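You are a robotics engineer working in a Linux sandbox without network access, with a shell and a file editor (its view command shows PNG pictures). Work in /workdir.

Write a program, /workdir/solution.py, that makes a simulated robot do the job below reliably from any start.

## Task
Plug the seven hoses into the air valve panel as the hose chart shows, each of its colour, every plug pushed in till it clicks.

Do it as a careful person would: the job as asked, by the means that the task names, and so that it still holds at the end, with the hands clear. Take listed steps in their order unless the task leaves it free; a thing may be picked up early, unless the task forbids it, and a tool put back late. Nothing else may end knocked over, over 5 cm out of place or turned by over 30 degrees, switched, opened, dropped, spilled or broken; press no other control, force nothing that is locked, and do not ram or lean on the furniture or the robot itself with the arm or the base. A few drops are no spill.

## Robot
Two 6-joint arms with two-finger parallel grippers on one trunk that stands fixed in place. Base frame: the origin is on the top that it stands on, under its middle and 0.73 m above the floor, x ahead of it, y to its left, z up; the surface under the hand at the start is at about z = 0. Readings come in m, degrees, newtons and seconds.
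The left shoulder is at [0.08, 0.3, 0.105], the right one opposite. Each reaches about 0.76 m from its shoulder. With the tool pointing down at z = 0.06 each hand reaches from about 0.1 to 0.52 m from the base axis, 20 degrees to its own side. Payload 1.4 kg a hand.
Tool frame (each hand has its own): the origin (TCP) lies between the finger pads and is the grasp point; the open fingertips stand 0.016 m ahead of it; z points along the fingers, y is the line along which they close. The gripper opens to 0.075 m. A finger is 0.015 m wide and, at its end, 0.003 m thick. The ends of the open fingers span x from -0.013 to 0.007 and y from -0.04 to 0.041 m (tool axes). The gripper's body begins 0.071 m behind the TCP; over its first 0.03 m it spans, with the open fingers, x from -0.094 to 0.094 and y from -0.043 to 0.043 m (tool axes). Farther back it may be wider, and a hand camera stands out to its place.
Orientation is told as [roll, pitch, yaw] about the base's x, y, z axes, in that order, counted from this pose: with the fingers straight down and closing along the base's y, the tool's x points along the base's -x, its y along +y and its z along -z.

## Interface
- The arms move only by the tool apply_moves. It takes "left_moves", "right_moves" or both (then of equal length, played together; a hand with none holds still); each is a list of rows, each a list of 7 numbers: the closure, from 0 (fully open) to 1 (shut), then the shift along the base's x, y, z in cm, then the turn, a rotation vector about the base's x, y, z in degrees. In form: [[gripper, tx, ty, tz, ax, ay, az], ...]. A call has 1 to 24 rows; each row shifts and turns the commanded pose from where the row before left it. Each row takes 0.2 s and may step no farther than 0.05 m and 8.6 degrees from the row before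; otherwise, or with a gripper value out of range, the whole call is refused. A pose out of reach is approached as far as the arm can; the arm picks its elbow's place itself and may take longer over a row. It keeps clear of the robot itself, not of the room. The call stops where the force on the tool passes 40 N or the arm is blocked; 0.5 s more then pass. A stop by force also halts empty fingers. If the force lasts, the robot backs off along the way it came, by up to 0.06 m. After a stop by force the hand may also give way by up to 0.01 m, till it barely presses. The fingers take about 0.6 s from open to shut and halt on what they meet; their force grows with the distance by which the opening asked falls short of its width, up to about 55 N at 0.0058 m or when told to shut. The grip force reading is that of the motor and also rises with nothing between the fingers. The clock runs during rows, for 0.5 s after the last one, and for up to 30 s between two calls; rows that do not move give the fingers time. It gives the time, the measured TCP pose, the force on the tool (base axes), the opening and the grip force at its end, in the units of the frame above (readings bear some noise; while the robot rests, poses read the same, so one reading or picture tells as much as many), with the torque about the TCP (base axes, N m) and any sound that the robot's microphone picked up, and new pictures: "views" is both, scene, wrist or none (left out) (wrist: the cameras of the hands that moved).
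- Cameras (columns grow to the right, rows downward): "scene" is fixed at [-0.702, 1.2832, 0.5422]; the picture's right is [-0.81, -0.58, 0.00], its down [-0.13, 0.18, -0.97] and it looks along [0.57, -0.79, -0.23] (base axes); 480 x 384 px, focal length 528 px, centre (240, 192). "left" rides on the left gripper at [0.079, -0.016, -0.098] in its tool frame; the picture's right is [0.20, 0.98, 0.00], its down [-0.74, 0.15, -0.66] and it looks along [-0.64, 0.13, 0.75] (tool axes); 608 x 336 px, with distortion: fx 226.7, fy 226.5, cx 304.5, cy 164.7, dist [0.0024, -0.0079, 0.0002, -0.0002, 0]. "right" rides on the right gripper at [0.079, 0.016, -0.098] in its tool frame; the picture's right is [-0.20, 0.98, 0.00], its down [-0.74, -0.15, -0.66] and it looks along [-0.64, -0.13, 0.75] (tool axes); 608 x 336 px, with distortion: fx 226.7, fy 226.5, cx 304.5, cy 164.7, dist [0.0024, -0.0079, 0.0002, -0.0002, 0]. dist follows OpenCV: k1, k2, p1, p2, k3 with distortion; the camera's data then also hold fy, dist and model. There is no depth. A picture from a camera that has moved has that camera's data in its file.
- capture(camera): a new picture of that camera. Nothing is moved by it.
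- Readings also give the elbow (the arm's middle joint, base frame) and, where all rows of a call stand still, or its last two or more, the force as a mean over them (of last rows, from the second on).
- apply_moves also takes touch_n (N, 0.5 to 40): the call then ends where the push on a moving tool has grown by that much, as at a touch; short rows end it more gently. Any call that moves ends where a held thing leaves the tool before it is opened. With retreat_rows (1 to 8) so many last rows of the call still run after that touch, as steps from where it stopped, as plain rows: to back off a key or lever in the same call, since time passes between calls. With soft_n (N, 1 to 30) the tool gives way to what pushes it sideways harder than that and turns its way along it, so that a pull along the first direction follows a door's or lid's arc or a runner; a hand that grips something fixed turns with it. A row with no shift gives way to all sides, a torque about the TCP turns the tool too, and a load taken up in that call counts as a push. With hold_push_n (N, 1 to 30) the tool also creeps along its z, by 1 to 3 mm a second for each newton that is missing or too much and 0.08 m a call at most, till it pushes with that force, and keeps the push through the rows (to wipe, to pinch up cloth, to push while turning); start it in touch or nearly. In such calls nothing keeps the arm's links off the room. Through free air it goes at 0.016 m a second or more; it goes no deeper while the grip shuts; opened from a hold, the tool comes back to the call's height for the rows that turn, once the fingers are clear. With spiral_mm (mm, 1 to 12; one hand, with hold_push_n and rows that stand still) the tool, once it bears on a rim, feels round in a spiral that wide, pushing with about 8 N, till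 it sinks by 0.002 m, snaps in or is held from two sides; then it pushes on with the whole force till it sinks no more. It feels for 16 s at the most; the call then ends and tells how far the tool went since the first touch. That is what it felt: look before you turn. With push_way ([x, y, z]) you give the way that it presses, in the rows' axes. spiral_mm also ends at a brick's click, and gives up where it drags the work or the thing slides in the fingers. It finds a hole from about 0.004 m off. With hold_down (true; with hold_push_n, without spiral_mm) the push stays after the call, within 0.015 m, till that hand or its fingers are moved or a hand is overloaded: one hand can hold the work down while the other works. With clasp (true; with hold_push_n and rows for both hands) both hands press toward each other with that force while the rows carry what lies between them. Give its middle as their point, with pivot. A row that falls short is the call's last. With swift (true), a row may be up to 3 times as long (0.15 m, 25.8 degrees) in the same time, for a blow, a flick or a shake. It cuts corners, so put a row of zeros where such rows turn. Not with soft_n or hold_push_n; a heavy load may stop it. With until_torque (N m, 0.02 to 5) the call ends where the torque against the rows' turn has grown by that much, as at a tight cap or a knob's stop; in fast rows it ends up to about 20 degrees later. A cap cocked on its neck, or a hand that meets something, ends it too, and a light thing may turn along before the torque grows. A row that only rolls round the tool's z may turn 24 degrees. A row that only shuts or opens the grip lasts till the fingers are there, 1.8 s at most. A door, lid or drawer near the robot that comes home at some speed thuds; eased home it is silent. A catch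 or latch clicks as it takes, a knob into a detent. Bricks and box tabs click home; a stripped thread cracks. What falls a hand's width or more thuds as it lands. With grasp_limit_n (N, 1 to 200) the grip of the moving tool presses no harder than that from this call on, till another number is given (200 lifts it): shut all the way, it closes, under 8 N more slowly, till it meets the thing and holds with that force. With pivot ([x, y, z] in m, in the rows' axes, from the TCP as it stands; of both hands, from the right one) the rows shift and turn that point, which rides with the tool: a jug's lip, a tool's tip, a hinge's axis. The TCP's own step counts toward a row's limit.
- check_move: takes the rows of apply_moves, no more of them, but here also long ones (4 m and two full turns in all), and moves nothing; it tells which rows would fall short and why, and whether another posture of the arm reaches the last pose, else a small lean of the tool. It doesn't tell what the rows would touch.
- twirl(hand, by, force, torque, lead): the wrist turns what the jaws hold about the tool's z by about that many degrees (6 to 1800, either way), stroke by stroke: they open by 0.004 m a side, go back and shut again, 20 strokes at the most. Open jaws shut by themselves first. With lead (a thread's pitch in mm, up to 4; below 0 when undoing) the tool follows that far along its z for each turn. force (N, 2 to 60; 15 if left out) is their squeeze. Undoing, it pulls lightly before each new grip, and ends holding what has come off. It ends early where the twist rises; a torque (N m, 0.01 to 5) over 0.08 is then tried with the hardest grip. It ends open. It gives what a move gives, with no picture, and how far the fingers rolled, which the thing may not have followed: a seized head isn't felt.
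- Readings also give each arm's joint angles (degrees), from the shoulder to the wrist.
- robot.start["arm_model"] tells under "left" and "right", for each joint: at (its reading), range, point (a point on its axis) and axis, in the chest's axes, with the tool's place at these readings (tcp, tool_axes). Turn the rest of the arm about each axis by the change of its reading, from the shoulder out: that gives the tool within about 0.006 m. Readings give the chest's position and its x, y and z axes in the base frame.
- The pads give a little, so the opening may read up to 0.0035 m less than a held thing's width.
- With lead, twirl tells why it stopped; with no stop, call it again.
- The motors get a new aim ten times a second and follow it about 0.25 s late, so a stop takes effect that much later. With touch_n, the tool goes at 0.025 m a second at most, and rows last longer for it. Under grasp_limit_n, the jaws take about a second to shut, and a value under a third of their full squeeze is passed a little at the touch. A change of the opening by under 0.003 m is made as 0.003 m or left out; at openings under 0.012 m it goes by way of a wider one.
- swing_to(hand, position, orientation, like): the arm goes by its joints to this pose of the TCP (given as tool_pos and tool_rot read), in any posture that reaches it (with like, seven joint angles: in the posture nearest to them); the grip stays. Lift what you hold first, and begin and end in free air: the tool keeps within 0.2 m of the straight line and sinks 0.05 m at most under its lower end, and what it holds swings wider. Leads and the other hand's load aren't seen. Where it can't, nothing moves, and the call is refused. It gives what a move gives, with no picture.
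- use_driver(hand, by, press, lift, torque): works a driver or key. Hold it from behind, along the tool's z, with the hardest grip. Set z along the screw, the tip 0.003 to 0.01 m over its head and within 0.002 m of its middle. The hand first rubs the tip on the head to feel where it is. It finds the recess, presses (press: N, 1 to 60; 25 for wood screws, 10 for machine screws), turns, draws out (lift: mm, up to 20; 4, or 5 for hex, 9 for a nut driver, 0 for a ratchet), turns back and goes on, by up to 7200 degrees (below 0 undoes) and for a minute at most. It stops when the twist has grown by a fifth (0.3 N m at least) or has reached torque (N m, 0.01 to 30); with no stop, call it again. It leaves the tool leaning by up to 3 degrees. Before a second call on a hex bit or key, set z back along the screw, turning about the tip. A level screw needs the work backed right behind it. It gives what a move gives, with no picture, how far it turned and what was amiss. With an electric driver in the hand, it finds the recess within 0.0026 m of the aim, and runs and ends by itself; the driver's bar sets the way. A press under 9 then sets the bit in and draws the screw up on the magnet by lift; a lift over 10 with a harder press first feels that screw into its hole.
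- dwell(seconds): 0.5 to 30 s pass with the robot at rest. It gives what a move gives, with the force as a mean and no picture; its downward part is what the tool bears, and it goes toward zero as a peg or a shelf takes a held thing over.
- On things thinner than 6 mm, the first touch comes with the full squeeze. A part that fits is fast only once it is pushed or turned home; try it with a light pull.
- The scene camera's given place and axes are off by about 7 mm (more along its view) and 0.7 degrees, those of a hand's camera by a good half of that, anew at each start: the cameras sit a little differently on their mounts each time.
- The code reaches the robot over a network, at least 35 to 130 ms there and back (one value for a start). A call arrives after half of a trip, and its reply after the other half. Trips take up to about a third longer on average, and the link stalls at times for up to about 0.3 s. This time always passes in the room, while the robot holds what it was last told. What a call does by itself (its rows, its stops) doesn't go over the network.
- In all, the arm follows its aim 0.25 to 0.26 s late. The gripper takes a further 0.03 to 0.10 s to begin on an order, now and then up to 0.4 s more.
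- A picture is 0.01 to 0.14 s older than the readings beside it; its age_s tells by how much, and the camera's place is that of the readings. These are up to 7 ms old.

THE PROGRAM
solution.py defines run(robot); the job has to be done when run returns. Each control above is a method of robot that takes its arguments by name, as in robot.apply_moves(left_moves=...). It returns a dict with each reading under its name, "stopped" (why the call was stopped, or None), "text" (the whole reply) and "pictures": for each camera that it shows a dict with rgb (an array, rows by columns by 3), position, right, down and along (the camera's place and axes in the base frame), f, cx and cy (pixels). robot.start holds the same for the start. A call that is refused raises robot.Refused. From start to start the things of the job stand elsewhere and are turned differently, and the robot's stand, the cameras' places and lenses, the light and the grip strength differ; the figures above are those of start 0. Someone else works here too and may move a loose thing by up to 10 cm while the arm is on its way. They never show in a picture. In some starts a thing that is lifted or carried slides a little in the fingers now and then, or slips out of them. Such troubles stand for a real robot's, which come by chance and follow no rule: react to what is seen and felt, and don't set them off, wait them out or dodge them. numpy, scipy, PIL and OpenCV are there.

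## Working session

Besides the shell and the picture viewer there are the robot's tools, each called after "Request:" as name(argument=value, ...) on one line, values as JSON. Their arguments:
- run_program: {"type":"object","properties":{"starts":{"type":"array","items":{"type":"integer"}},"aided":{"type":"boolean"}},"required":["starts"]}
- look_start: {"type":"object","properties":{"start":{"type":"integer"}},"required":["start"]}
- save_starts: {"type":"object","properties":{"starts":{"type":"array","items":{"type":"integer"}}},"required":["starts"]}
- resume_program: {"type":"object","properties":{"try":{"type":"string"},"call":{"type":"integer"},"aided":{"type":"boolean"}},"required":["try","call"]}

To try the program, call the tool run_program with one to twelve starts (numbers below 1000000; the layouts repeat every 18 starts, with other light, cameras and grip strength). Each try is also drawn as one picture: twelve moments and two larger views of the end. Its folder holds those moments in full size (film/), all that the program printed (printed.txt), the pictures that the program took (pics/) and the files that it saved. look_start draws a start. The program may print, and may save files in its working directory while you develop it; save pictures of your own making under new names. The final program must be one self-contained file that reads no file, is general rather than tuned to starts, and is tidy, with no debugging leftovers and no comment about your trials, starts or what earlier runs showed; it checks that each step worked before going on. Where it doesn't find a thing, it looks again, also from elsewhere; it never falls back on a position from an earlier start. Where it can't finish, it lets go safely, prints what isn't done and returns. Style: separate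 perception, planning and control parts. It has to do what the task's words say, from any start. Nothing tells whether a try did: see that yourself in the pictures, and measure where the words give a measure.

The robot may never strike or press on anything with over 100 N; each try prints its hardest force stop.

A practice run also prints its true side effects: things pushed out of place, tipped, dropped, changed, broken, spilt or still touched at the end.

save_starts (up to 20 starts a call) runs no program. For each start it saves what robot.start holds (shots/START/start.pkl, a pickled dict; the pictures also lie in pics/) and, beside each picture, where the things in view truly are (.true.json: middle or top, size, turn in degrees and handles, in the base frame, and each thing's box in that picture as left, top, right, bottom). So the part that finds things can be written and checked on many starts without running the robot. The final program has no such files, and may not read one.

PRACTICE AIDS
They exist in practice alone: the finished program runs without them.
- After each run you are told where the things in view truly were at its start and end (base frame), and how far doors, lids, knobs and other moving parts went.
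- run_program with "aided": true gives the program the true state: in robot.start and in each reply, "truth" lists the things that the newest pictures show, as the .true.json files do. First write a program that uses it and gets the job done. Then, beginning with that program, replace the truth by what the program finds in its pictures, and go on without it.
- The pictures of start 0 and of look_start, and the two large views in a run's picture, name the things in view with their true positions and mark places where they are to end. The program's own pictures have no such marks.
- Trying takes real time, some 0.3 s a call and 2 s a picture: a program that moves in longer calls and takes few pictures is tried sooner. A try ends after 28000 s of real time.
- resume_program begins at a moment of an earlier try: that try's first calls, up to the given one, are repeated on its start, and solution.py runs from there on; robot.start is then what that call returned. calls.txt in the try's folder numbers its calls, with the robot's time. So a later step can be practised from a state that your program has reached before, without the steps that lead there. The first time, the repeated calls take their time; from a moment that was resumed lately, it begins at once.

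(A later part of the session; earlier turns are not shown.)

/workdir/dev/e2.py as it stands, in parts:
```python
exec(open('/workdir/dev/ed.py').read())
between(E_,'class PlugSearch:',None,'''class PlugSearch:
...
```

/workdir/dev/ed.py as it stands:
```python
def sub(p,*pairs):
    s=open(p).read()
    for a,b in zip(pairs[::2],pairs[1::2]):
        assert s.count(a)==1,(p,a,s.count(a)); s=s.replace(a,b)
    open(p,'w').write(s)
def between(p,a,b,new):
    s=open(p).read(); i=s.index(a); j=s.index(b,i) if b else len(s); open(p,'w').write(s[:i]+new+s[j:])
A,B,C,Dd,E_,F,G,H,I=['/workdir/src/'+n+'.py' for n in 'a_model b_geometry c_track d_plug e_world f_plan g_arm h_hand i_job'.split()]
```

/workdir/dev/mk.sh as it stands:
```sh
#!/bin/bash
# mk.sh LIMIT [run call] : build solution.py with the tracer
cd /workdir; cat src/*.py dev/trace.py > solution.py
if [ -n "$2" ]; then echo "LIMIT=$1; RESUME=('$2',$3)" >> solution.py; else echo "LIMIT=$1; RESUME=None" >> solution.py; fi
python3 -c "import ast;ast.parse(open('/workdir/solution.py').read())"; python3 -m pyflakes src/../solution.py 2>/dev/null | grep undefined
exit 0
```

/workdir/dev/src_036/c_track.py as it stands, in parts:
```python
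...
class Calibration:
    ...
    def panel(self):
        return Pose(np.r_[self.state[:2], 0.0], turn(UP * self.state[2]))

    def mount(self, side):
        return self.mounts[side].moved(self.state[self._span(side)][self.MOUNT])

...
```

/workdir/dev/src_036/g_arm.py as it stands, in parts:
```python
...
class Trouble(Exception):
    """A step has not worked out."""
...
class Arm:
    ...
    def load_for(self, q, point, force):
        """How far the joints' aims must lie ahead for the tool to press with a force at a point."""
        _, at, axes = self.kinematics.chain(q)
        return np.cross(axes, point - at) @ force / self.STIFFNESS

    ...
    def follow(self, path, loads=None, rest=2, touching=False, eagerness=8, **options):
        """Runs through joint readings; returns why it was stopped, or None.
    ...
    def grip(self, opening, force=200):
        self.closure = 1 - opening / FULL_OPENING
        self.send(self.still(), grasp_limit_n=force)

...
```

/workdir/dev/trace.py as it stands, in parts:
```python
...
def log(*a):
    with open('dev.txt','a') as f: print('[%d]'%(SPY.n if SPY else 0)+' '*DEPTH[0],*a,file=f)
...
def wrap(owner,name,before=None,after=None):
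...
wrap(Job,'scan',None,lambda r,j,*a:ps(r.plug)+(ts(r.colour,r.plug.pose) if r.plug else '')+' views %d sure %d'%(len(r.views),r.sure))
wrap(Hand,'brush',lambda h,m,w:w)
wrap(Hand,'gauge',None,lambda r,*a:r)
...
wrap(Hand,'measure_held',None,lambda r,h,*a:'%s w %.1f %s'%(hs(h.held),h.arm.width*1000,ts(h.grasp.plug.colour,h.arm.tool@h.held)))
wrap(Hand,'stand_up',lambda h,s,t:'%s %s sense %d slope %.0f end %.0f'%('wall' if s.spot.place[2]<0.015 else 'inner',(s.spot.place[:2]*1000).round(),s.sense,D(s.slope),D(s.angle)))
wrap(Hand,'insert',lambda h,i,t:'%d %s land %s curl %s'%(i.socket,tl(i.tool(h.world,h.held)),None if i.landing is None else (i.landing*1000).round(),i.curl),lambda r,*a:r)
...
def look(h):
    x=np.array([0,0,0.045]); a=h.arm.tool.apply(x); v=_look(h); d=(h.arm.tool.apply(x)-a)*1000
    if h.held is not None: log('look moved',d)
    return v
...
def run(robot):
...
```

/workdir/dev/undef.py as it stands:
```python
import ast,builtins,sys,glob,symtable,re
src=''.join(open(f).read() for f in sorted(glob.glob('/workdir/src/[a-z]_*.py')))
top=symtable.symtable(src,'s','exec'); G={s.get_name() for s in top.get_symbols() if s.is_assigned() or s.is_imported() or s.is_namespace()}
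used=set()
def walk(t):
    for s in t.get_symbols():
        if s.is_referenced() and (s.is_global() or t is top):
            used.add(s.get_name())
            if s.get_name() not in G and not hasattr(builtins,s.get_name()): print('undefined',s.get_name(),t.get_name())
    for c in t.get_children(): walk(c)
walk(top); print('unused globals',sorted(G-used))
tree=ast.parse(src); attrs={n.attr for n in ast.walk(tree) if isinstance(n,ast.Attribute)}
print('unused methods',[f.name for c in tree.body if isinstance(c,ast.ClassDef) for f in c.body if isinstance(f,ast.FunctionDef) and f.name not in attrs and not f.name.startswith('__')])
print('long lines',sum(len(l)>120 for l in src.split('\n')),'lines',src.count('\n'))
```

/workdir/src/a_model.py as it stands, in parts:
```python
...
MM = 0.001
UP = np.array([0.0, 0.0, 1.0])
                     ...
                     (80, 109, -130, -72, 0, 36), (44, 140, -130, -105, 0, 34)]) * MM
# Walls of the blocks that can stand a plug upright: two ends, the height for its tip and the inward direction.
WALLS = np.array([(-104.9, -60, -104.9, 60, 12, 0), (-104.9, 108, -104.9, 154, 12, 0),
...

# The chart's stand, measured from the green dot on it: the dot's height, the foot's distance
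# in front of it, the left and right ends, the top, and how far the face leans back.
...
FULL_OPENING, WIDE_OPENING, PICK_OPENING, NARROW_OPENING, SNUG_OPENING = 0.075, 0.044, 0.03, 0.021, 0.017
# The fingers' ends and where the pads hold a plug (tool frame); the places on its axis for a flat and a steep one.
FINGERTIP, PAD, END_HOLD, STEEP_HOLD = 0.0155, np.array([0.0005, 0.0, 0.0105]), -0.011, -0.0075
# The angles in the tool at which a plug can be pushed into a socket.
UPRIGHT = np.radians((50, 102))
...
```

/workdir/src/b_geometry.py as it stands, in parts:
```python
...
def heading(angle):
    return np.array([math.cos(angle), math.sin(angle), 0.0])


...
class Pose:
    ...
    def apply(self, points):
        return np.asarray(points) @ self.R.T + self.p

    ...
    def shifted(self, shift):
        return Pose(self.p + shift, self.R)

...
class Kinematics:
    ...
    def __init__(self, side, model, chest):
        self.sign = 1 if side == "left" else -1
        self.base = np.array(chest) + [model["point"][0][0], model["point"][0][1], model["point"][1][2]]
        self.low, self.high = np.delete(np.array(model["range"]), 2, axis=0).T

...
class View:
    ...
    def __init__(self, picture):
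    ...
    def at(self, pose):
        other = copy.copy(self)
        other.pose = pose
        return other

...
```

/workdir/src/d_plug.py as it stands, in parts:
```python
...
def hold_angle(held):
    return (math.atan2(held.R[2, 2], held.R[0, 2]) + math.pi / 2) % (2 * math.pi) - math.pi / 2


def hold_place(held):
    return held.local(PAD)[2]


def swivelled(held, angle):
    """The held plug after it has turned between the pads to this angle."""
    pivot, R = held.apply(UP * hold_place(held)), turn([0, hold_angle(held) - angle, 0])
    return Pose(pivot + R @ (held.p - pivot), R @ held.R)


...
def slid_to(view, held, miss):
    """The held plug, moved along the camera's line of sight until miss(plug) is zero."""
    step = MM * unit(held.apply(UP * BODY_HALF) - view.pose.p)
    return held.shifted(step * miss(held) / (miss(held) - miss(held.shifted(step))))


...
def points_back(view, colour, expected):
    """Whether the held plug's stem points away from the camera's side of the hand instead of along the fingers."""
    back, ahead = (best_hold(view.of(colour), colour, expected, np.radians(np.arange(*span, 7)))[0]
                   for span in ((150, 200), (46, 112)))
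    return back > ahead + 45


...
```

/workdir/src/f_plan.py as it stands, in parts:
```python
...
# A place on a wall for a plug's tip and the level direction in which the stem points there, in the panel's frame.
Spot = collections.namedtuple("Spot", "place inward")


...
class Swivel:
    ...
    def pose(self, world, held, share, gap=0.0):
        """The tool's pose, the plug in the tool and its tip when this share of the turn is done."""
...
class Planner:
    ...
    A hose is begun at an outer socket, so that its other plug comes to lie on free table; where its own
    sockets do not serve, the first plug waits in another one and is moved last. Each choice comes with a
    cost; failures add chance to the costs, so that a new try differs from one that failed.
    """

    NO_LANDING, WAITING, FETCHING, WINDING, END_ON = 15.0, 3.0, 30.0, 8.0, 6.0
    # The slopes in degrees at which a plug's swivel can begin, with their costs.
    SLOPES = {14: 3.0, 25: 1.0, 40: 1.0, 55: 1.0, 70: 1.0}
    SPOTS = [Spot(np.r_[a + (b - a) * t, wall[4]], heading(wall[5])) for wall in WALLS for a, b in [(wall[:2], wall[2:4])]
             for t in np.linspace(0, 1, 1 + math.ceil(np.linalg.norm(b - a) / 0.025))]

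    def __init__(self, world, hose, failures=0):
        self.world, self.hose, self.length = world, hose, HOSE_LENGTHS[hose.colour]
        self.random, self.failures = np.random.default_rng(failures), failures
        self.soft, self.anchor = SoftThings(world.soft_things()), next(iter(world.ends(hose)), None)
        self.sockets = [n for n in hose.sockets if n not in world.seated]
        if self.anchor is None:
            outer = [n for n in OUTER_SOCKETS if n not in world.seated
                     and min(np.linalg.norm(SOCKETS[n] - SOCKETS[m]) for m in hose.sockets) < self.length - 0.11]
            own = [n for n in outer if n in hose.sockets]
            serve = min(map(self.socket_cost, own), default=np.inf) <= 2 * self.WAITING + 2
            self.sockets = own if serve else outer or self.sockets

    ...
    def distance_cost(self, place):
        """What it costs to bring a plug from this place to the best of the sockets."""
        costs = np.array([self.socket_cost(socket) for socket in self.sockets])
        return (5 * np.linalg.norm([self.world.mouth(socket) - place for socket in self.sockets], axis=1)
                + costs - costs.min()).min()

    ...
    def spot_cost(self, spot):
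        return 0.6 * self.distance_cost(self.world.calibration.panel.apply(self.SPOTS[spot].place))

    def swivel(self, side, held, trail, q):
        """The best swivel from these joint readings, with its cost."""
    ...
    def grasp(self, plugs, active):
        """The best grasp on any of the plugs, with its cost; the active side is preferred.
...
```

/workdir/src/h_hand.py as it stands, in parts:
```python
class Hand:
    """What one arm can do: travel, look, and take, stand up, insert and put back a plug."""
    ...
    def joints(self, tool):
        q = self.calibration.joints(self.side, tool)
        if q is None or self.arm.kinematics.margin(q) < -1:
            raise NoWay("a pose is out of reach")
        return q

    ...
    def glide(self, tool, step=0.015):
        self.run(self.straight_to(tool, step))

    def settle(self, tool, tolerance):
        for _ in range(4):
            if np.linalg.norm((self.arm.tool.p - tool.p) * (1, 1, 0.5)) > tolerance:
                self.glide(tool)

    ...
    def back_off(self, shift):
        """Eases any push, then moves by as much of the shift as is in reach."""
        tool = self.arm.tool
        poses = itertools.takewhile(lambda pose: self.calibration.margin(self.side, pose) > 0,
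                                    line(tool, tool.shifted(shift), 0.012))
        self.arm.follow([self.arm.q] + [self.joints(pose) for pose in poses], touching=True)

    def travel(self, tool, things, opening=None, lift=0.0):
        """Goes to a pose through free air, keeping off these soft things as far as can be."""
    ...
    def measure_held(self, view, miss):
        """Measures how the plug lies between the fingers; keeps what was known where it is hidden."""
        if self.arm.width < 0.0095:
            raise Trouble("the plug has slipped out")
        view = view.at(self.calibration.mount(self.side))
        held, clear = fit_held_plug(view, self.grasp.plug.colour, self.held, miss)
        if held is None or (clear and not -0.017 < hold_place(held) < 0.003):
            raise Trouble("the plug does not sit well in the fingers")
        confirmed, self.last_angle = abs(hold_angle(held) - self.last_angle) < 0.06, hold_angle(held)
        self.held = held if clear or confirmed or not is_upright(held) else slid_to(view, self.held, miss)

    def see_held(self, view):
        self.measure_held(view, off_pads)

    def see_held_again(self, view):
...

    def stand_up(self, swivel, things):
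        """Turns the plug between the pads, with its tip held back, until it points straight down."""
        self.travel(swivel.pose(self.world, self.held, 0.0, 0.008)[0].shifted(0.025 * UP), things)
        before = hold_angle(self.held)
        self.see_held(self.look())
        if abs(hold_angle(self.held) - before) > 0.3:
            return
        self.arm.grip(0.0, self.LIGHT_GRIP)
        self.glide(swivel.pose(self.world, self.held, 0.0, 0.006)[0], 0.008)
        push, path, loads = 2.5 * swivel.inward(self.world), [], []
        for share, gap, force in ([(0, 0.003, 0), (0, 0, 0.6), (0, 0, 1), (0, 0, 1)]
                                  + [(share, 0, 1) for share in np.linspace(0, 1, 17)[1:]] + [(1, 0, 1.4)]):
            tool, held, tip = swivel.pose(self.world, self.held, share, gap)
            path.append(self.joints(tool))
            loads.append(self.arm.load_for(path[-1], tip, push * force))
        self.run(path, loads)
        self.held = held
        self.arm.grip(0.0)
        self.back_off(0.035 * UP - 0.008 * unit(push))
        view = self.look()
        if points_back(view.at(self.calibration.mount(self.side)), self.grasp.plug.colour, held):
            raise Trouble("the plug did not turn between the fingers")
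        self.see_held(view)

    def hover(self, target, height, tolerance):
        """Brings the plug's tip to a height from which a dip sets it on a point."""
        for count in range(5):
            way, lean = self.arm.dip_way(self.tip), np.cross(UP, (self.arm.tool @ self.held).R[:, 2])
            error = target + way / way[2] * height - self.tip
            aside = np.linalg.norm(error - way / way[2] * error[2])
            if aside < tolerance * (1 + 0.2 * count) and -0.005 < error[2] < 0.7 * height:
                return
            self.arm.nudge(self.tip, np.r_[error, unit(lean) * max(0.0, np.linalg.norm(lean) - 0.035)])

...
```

View /workdir/v/a.png

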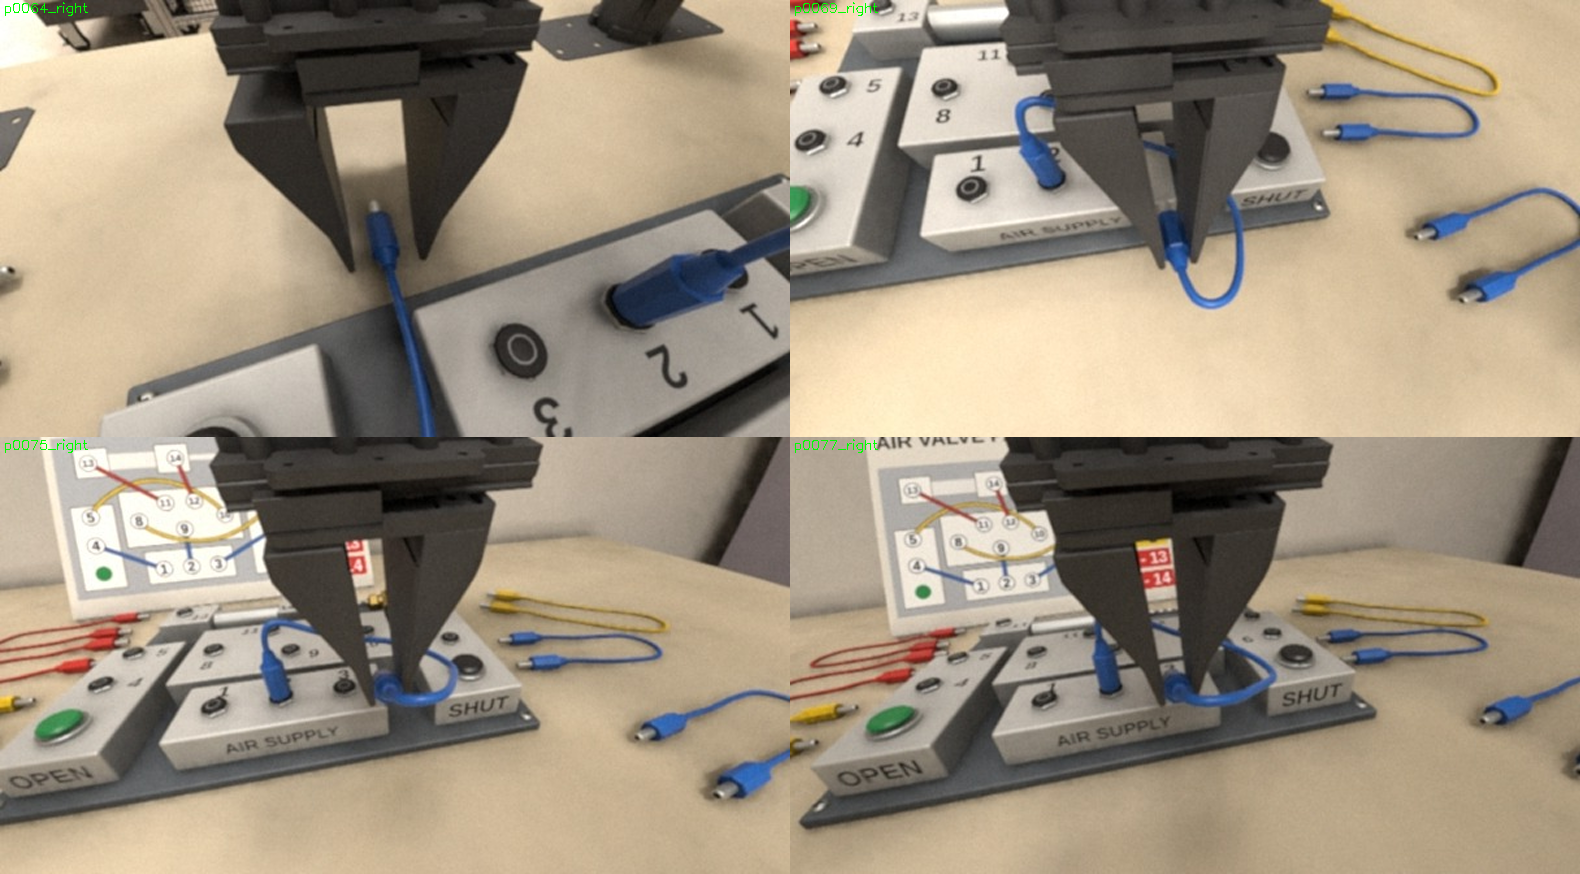

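```bash
cd /workdir; cat > /tmp/e3.py <<'EOF'
exec(open('/workdir/dev/ed.py').read())
s=open(A).read(); i=s.index("WALLS = "); j=s.index("# The chart's stand"); open(A,'w').write(s[:i]+s[i:j].replace(", 17, ",", 15, ")+s[j:])
between(H,"    def stand_up(self","    def hover(self",'''    def lean_on(self, swivel):
        """Pushes the lightly held plug against the wall, harder until it lies flat on that.

        Returns how far short of their aim the pads have stopped; with nothing in the way they pass it.
        """
        inward, path, loads = swivel.inward(self.world), [], []
        for share, gap, part in ([(0, 0.003, 0), (0, 0, 0.5), (0, 0, 1), (0, 0, 1)]
                                 + [(share, 0, 1) for share in np.linspace(0, 1, 17)[1:]]):
            tool, held, tip = swivel.pose(self.world, self.held, share, gap)
            path.append(self.joints(tool))
            loads.append(self.arm.load_for(path[-1], tip, inward * part * min(4.5, 1.7 / -(tool @ held).R[2, 2])))
        self.run(path, loads)
        short = (tool.apply(PAD) - self.arm.tool.apply(PAD)) @ inward
        for force in (2.4, 3.1, 3.9, 4.8, 6.0):
            self.arm.follow(path[-1:], [self.arm.load_for(path[-1], tip, inward * force)], rest=1, touching=True)
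            before, short = short, (tool.apply(PAD) - self.arm.tool.apply(PAD)) @ inward
            if short < -0.006 or before - 0.002 < short < 0.002:
                break
        return short

    def stand_up(self, swivel, things):
        """Turns the plug between the pads, with its tip held back, until it points straight down."""
        self.travel(swivel.pose(self.world, self.held, 0.0, 0.008)[0].shifted(0.025 * UP), things)
        before = hold_angle(self.held)
        self.see_held(self.look())
        if abs(hold_angle(self.held) - before) > 0.3:
            return
        start = swivel.pose(self.world, self.held, 0.0, 0.006)[0]
        self.glide(start, 0.008)
        self.settle(start, 0.003)
        self.arm.grip(0.0, self.LIGHT_GRIP)
        try:
            short = self.lean_on(swivel)
        finally:
            self.arm.grip(0.0)
        self.back_off(0.035 * UP - 0.008 * swivel.inward(self.world))
        self.held = swivelled(self.held, swivel.angle + swivel.sense * np.clip(short / 0.028, -0.2, 1.0))
        view = self.look()
        if short < -0.012 or points_back(view.at(self.calibration.mount(self.side)), self.grasp.plug.colour, self.held):
            raise Trouble("the plug did not turn between the fingers")
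        self.see_held(view)

''')
sub(H,"""        if held is None or (clear and not -0.017 < hold_place(held) < 0.003):""","""        if held is None or (clear and not -0.021 < hold_place(held) < 0.003):""",
"""        self.measure_held(view, off_pads)
""","""        \"\"\"The same for a plug whose axis is taken to pass the middle of the pads, as far as they can hold it so.\"\"\"
        self.measure_held(view, off_pads)
        if 1.1 < hold_angle(self.held) < 2.0 and hold_place(self.held) < LAST_HOLD:
            self.held = slid_to(view.at(self.calibration.mount(self.side)), self.held,
                                lambda held: hold_place(held) - LAST_HOLD)
""")
sub(A,"""# The fingers' ends and where the pads hold a plug (tool frame); the places on its axis for a flat and a steep one.
FINGERTIP, PAD, END_HOLD, STEEP_HOLD = 0.0155, np.array([0.0005, 0.0, 0.0105]), -0.011, -0.0075
""","""# The fingers' ends and where the pads hold a plug (tool frame).
FINGERTIP, PAD = 0.0155, np.array([0.0005, 0.0, 0.0105])
# The places on its axis at which a flat and a steep plug are held, and the last one at which it can be.
END_HOLD, STEEP_HOLD, LAST_HOLD = -0.011, -0.0075, -0.0135
""")
sub('/workdir/dev/trace.py',"wrap(Hand,'brush'","""def _lo(h,sw):
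    tool=sw.pose(h.world,h.held,1.0)[0]; f=h.arm.follow; out=[]
    def g(*a,**k):
        r=f(*a,**k); d=h.arm.tool.apply(PAD)-tool.apply(PAD); i=sw.inward(h.world); out.append(np.array([-d@i,d@np.cross(UP,i),d[2]])*1000); return r
    h.arm.follow=g
    try: return _lean(h,sw)
    finally: del h.arm.follow; log('lean short',*out,'grip %.1f w %.1f'%(h.arm.reply[h.side+'_grasp_force'],h.arm.width*1000))
_lean=Hand.lean_on; Hand.lean_on=_lo
wrap(G,'points_back',None,lambda r,*a:r)
wrap(Hand,'brush'""","s.spot.place[2]<0.015","s.spot.place[2]<0.0135")
EOF
python3 /tmp/e3.py; python3 dev/undef.py; cat dev/t10.py | head -60
```

```text
unused globals ['run']
unused methods []
long lines 9 lines 2748
exec(open('dev/lib.py').read())
PL=pickle.load(open('dev/plugs.pkl','rb'))
D=math.degrees
def step(w,hose,plugs,anchor,tag):
    cal=w.calibration; t=time.time(); P=Planner(w,hose)
    cost,g=P.grasp(plugs,None)
    if g is None: print('   ',tag,hose,'NONE',[p.pose.p.round(2) for p in plugs]); return
    touch=0 if g.plug.hose is None else SoftThings([(g.plug.hose,1.0)]).cost(g.side,g.tool,g.opening)
    o=w.partner(g.plug); w.forget(g.plug,o); P=Planner(w,hose)
    q=cal.joints(g.side,g.tool); c2,sw=P.swivel(g.side,g.held,g.trail,q); c3,ins=P.insertion(g.side,g.held,g.trail,q); held=g.held; ws=''; ol=g.trail.outlet
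    if c2<c3:
        tool,held,tip=sw.pose(w,g.held,1.0); q=cal.joints(g.side,tool); c3,ins=P.insertion(g.side,held,g.trail,q)
        ws='| %s %.0f>%.0f'%('W%s'%(sw.spot.place*1000).round().astype(int),D(sw.slope),D(sw.angle))
        if anchor: ws+=' sl %.0f %.0f'%(1000*w.held_slack(anchor,*sw.pose(w,g.held,0)[:2],ol),1000*w.held_slack(anchor,tool,held,ol))
    if ins is None: print('   ',tag,hose,'NOINS %.1f'%cost); return
    if V or cost>(9 if anchor else 14):
        land='' if ins.landing is None else 'curl %s land %.0f'%(ins.curl,np.angle(complex(*(ins.landing-w.mouth(ins.socket))[:2]),deg=True)%360)
        print('   ',tag,hose.colour[0],'%.1f'%cost,g.side[0],'phi %.0f lean %.0f'%(D(hold_angle(g.held)),D(math.acos(-g.tool.R[2,2]))),'o%.0f touch %.1f'%(g.opening*1000,touch) if anchor else '',ws,'| ins',ins.socket,'%.1f'%c3,land if not anchor else 'sl %.0f'%(1000*w.held_slack(anchor,ins.tool(w,held),held,ol)),'WIND' if P.winding_cost(g.side,q,cal.joints(g.side,ins.tool(w,held)),ol) else '','%.0fs'%(time.time()-t))
    w.seated[ins.socket]=hose
    return ins
V=sys.argv[1]=='v'
if sys.argv[0].endswith('t10.py'):
  for s in map(int,sys.argv[3:]):
    st,cal,W,T=calibrated(s); w=World(cal)
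    dots=[d for v in W for d in find_chart_dots(v,cal.panel)]
    w.dot=np.median(dots,0) if dots else None
    w.plugs=[Plug(c,Pose(p,R)) for c,p,R in PL[s]]
    print('==',s,cal.panel.p[:2])
    for hose in CHART:
        if hose.colour[0] in sys.argv[2]:
          ins=step(w,hose,w.loose(hose.colour),None,'1')
          if ins is not None and ins.landing is not None:
            way=unit((ins.landing-w.mouth(ins.socket))*(1,1,0))
            p=Plug(hose.colour,plug_pose(ins.landing,way-0.25*UP) if hose.colour!='blue' else plug_pose(ins.landing+0.016*UP,-UP))
            p.hose=hose_curve(w.outlet(ins.socket),UP,p.rear,-p.axis,HOSE_LENGTHS[hose.colour])
            step(w,hose,[p],ins.socket,'2')
            if ins.socket not in hose.sockets and len(w.ends(hose))==2:
                del w.seated[ins.socket]
                step(w,hose,[Plug(hose.colour,w.seat(ins.socket))],w.ends(hose)[0],'3')
        else:
            pr=[p for p in w.pairs() if p[0].colour==hose.colour]
            if pr: w.forget(*pr[0])
        for n in w.ends(hose): del w.seated[n]
        for n in hose.sockets: w.seated[n]=hose
```

```bash
cd /workdir; cat > /tmp/e4.py <<'EOF'
exec(open('/workdir/dev/ed.py').read())
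between(A,"# Walls of the blocks","\n# The chart's stand",'''# Walls of the blocks that can stand a plug upright: two ends, and the inward direction in degrees.
OUTER_WALLS = np.array([(-104.9, -57, -104.9, 57, 0), (-104.9, 110, -104.9, 152, 0), (-104.9, -152, -104.9, -110, 0),
                        (-95, 162.2, 18, 162.2, -90), (-95, -162.2, 18, -162.2, 90),
                        (82, 144.5, 107, 144.5, -90)]) * [MM, MM, MM, MM, 1]
INNER_WALLS = np.array([(-94, 100.2, -61, 100.2, 90), (-94, -100.2, -61, -100.2, -90), (-94, 67.6, -63, 67.6, -90),
                        (-94, -67.6, -63, -67.6, 90), (-42.9, 79, -42.9, 79, 0), (-42.9, -79, -42.9, -79, 0),
                        (45.8, -79, 45.8, 79, 180), (27.8, 110, 27.8, 152, 180), (27.8, -152, 27.8, -144, 180),
                        (71.7, 106, 71.7, 134, 0), (71.7, -14, 71.7, 14, 0)]) * [MM, MM, MM, MM, 1]
''')
between(F,"    SPOTS = [","    def __init__(self, world, hose, failures=0)",'''    SPOTS = spots_along(OUTER_WALLS, 0.012, False) + spots_along(INNER_WALLS, 0.015, True)

''')
sub(F,'''Spot = collections.namedtuple("Spot", "place inward")
''','''Spot = collections.namedtuple("Spot", "place inward inner")


def spots_along(walls, height, inner):
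    return [Spot(np.r_[place, height], heading(math.radians(wall[4])), inner) for wall in walls
            for place in np.linspace(wall[:2], wall[2:4], 1 + math.ceil(np.linalg.norm(wall[2:4] - wall[:2]) / 0.025))]
''',
'''        return 0.6 * self.distance_cost(self.world.calibration.panel.apply(self.SPOTS[spot].place))
''','''        """What the way from a spot costs; at an inner one, a hose's first plug would drag the other onto the panel."""
        place, _, inner = self.SPOTS[spot]
        return 0.6 * self.distance_cost(self.world.calibration.panel.apply(place)) + 3 * (inner and self.anchor is None)
''')
EOF
python3 /tmp/e4.py; python3 dev/undef.py; (timeout 560 python3 dev/t10.py v ry 0 1 5 9 > /tmp/a.txt & timeout 560 python3 dev/t10.py v ry 10 13 16 17 > /tmp/b.txt; wait); cat /tmp/a.txt /tmp/b.txt | cut -c1-150
```

```text
unused globals ['run']
unused methods []
long lines 8 lines 2753
== 0 [ 0.37 -0.08]
    1 r 7.6 l phi 170 lean 10  | W[ 18 162  12] 25>80 | ins 1 4.6 curl 135 land 120  17s
    2 r 3.2 r phi 160 lean 6 o30 touch 0.0 | W[-105  110   12] 25>80 sl 123 137 | ins 12 0.0 sl 132  2s
    3 r 1.1 r phi 70 lean 20 o44 touch 0.0  | ins 14 0.1 sl 149  2s
    1 r 6.2 l phi 170 lean 10  | W[ 18 162  12] 25>70 | ins 13 3.0 curl 90 land 90  3s
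    2 r 4.4 l phi 160 lean 6 o30 touch 0.0 | W[107 144  12] 14>60 sl 128 144 | ins 11 2.5 sl 128 WIND 1s
    1 y 3.8 l phi 170 lean 11  | W[ -5 162  12] 25>80 | ins 5 1.6 curl 165 land 165  6s
    2 y 3.5 r phi 170 lean 4 o30 touch 0.0 | W[-105  152   12] 25>80 sl 113 118 | ins 10 0.5 sl 65  3s
    1 y 5.0 r phi 0 lean 2  | W[  18 -162   12] 25>80 | ins 7 2.8 curl 120 land 150  5s
    2 y 4.1 r phi 170 lean 4 o30 touch 0.0 | W[ -50 -162   12] 25>80 sl 187 199 | ins 8 1.2 sl 114  3s
== 1 [0.37 0.02]
    1 r 7.3 l phi 0 lean 4  | W[ -72 -162   12] 25>70 | ins 6 4.6 curl 165 land 180  17s
    2 r 3.0 r phi 20 lean 6 o30 touch 0.0 | W[ 46 -56  15] 40>80 sl 83 86 | ins 12 0.0 sl 88  2s
    3 r 1.2 l phi 70 lean 20 o44 touch 0.0  | ins 14 0.2 sl 116 WIND 1s
    1 r 4.6 l phi 160 lean 20  | W[107 144  12] 25>80 | ins 13 2.0 curl 75 land 90  3s
    2 r 3.8 l phi 10 lean 4 o30 touch 0.0 | W[ 28 152  15] 40>90 sl 201 185 | ins 11 0.5 sl 130  1s
    1 y 3.9 l phi 170 lean 10  | W[ -5 162  12] 25>80 | ins 5 2.0 curl 345 land 45  5s
    2 y 4.1 l phi 160 lean 11 o30 touch 0.0 | W[-105   34   12] 25>80 sl 89 101 | ins 10 0.0 sl 102  1s
    1 y 5.4 r phi 10 lean 10  | W[  18 -162   12] 25>80 | ins 7 3.1 curl 135 land 180  4s
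    2 y 4.7 l phi 170 lean 4 o30 touch 0.0 | W[-105  -34   12] 25>90 sl 93 105 | ins 8 2.0 sl 113  3s
== 5 [0.36 0.12]
    1 r 7.2 l phi 0 lean 3  | W[107 144  12] 25>80 | ins 6 4.5 curl 255 land 240  18s
    2 r 3.6 l phi 160 lean 11 o30 touch 0.0 | W[-105 -152   12] 25>80 sl 91 103 | ins 12 0.7 sl 62  2s
    3 r 1.1 l phi 70 lean 20 o44 touch 0.0  | ins 14 0.1 sl 141  2s
    1 r 4.4 l phi 0 lean 6  | W[107 144  12] 25>80 | ins 13 2.0 curl 120 land 105  3s
    2 r 3.6 l phi 10 lean 4 o30 touch 0.0 | W[ 28 152  15] 40>90 sl 201 185 | ins 11 0.5 sl 130  2s
    1 y 6.2 l phi 0 lean 7  | W[ 18 162  12] 25>80 | ins 5 1.5 curl 120 land 105  5s
    2 y 4.0 l phi 170 lean 4 o30 touch 0.0 | W[-105  152   12] 25>80 sl 113 118 | ins 10 0.0 sl 102 WIND 2s
    1 y 6.3 r phi 170 lean 10  | W[ -50 -162   12] 25>80 | ins 7 3.9 curl 255 land 225  3s
    2 y 5.2 l phi 20 lean 6 o30 touch 0.0 | W[  28 -152   15] 40>80 sl 220 226 | ins 8 2.1 sl 84 WIND 3s
== 9 [ 0.37 -0.03]
    1 r 7.5 l phi 170 lean 10  | W[ 18 162  12] 25>80 | ins 5 4.7 curl 60 land 60  17s
    2 r 3.6 l phi 160 lean 6 o30 touch 0.0 | W[ 82 144  12] 25>70 sl 131 140 | ins 12 0.2 sl 97  1s
    3 r 1.0 r phi 70 lean 20 o44 touch 0.0  | ins 14 0.2 sl 158  1s
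    1 r 5.8 l phi 160 lean 22  | W[ 82 144  12] 25>80 | ins 13 2.5 curl None land 90  2s
    2 r 4.3 l phi 160 lean 6 o30 touch 0.0 | W[107 144  12] 14>60 sl 128 144 | ins 11 2.2 sl 129 WIND 1s
    1 y 4.1 l phi 170 lean 11  | W[ -5 162  12] 25>80 | ins 5 2.4 curl 345 land 45  6s
    2 y 4.4 l phi 160 lean 11 o30 touch 0.0 | W[-105   34   12] 25>70 sl 89 98 | ins 10 0.3 sl 94  1s
    1 y 4.8 r phi 10 lean 10  | W[  18 -162   12] 25>80 | ins 7 2.8 curl 120 land 150  5s
    2 y 4.1 r phi 170 lean 4 o30 touch 0.0 | W[ -50 -162   12] 25>80 sl 187 199 | ins 8 1.2 sl 114  3s
== 10 [ 0.36 -0.28]
    1 r 7.3 r phi 0 lean 5  | W[ 82 144  12] 25>80 | ins 5 4.8 curl 30 land 45  16s
    2 r 4.2 r phi 150 lean 24 o30 touch 0.0 | W[-61 100  15] 55>80 sl 133 127 | ins 14 0.1 sl 82 WIND 1s
    3 r 0.9 r phi 70 lean 20 o44 touch 0.0  | ins 12 0.1 sl 141  2s
    1 r 7.7 r phi -20 lean 30  | W[107 144  12] 14>80 | ins 13 1.8 curl None land 105  2s
    2 r 3.3 r phi 20 lean 6 o30 touch 0.0 | W[46 56 15] 55>80 sl 176 162 | ins 11 0.1 sl 122  2s
    1 y 3.6 r phi 0 lean 4  | W[ 18 162  12] 25>80 | ins 5 1.5 curl 150 land 135  4s
    2 y 3.8 r phi 170 lean 4 o30 touch 0.0 | W[-105  152   12] 25>80 sl 113 118 | ins 10 2.4 sl 48  2s
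    1 y 5.0 r phi 0 lean 2  | W[  18 -162   12] 25>80 | ins 7 2.7 curl 255 land 270  3s
    2 y 5.4 r phi 160 lean 6 o30 touch 0.0 | W[-105 -152   12] 25>80 sl 107 118 | ins 8 3.7 sl 43  1s
== 13 [0.36 0.22]
    1 r 6.9 l phi 0 lean 1  | W[ 82 144  12] 25>80 | ins 6 4.4 curl 240 land 225  16s
    2 r 3.1 l phi 20 lean 6 o30 touch 0.0 | W[  28 -152   15] 40>80 sl 116 117 | ins 12 0.5 sl 68  2s
    3 r 1.1 l phi 70 lean 20 o44 touch 0.0  | ins 14 0.1 sl 141  2sTraceback (most recent call last):
  File "/workdir/dev/t10.py", line 31, in <module>
    ins=step(w,hose,w.loose(hose.colour),None,'1')
  File "/workdir/dev/t10.py", line 6, in step
    cost,g=P.grasp(plugs,None)
           ~~~~~~~^^^^^^^^^^^^
  File "<string>", line 1903, in grasp
ValueError: min() iterable argument is empty
```

```bash
cd /workdir; dev/mk.sh 1250; cp -r src dev/src_037
```

```text
(no output)
```

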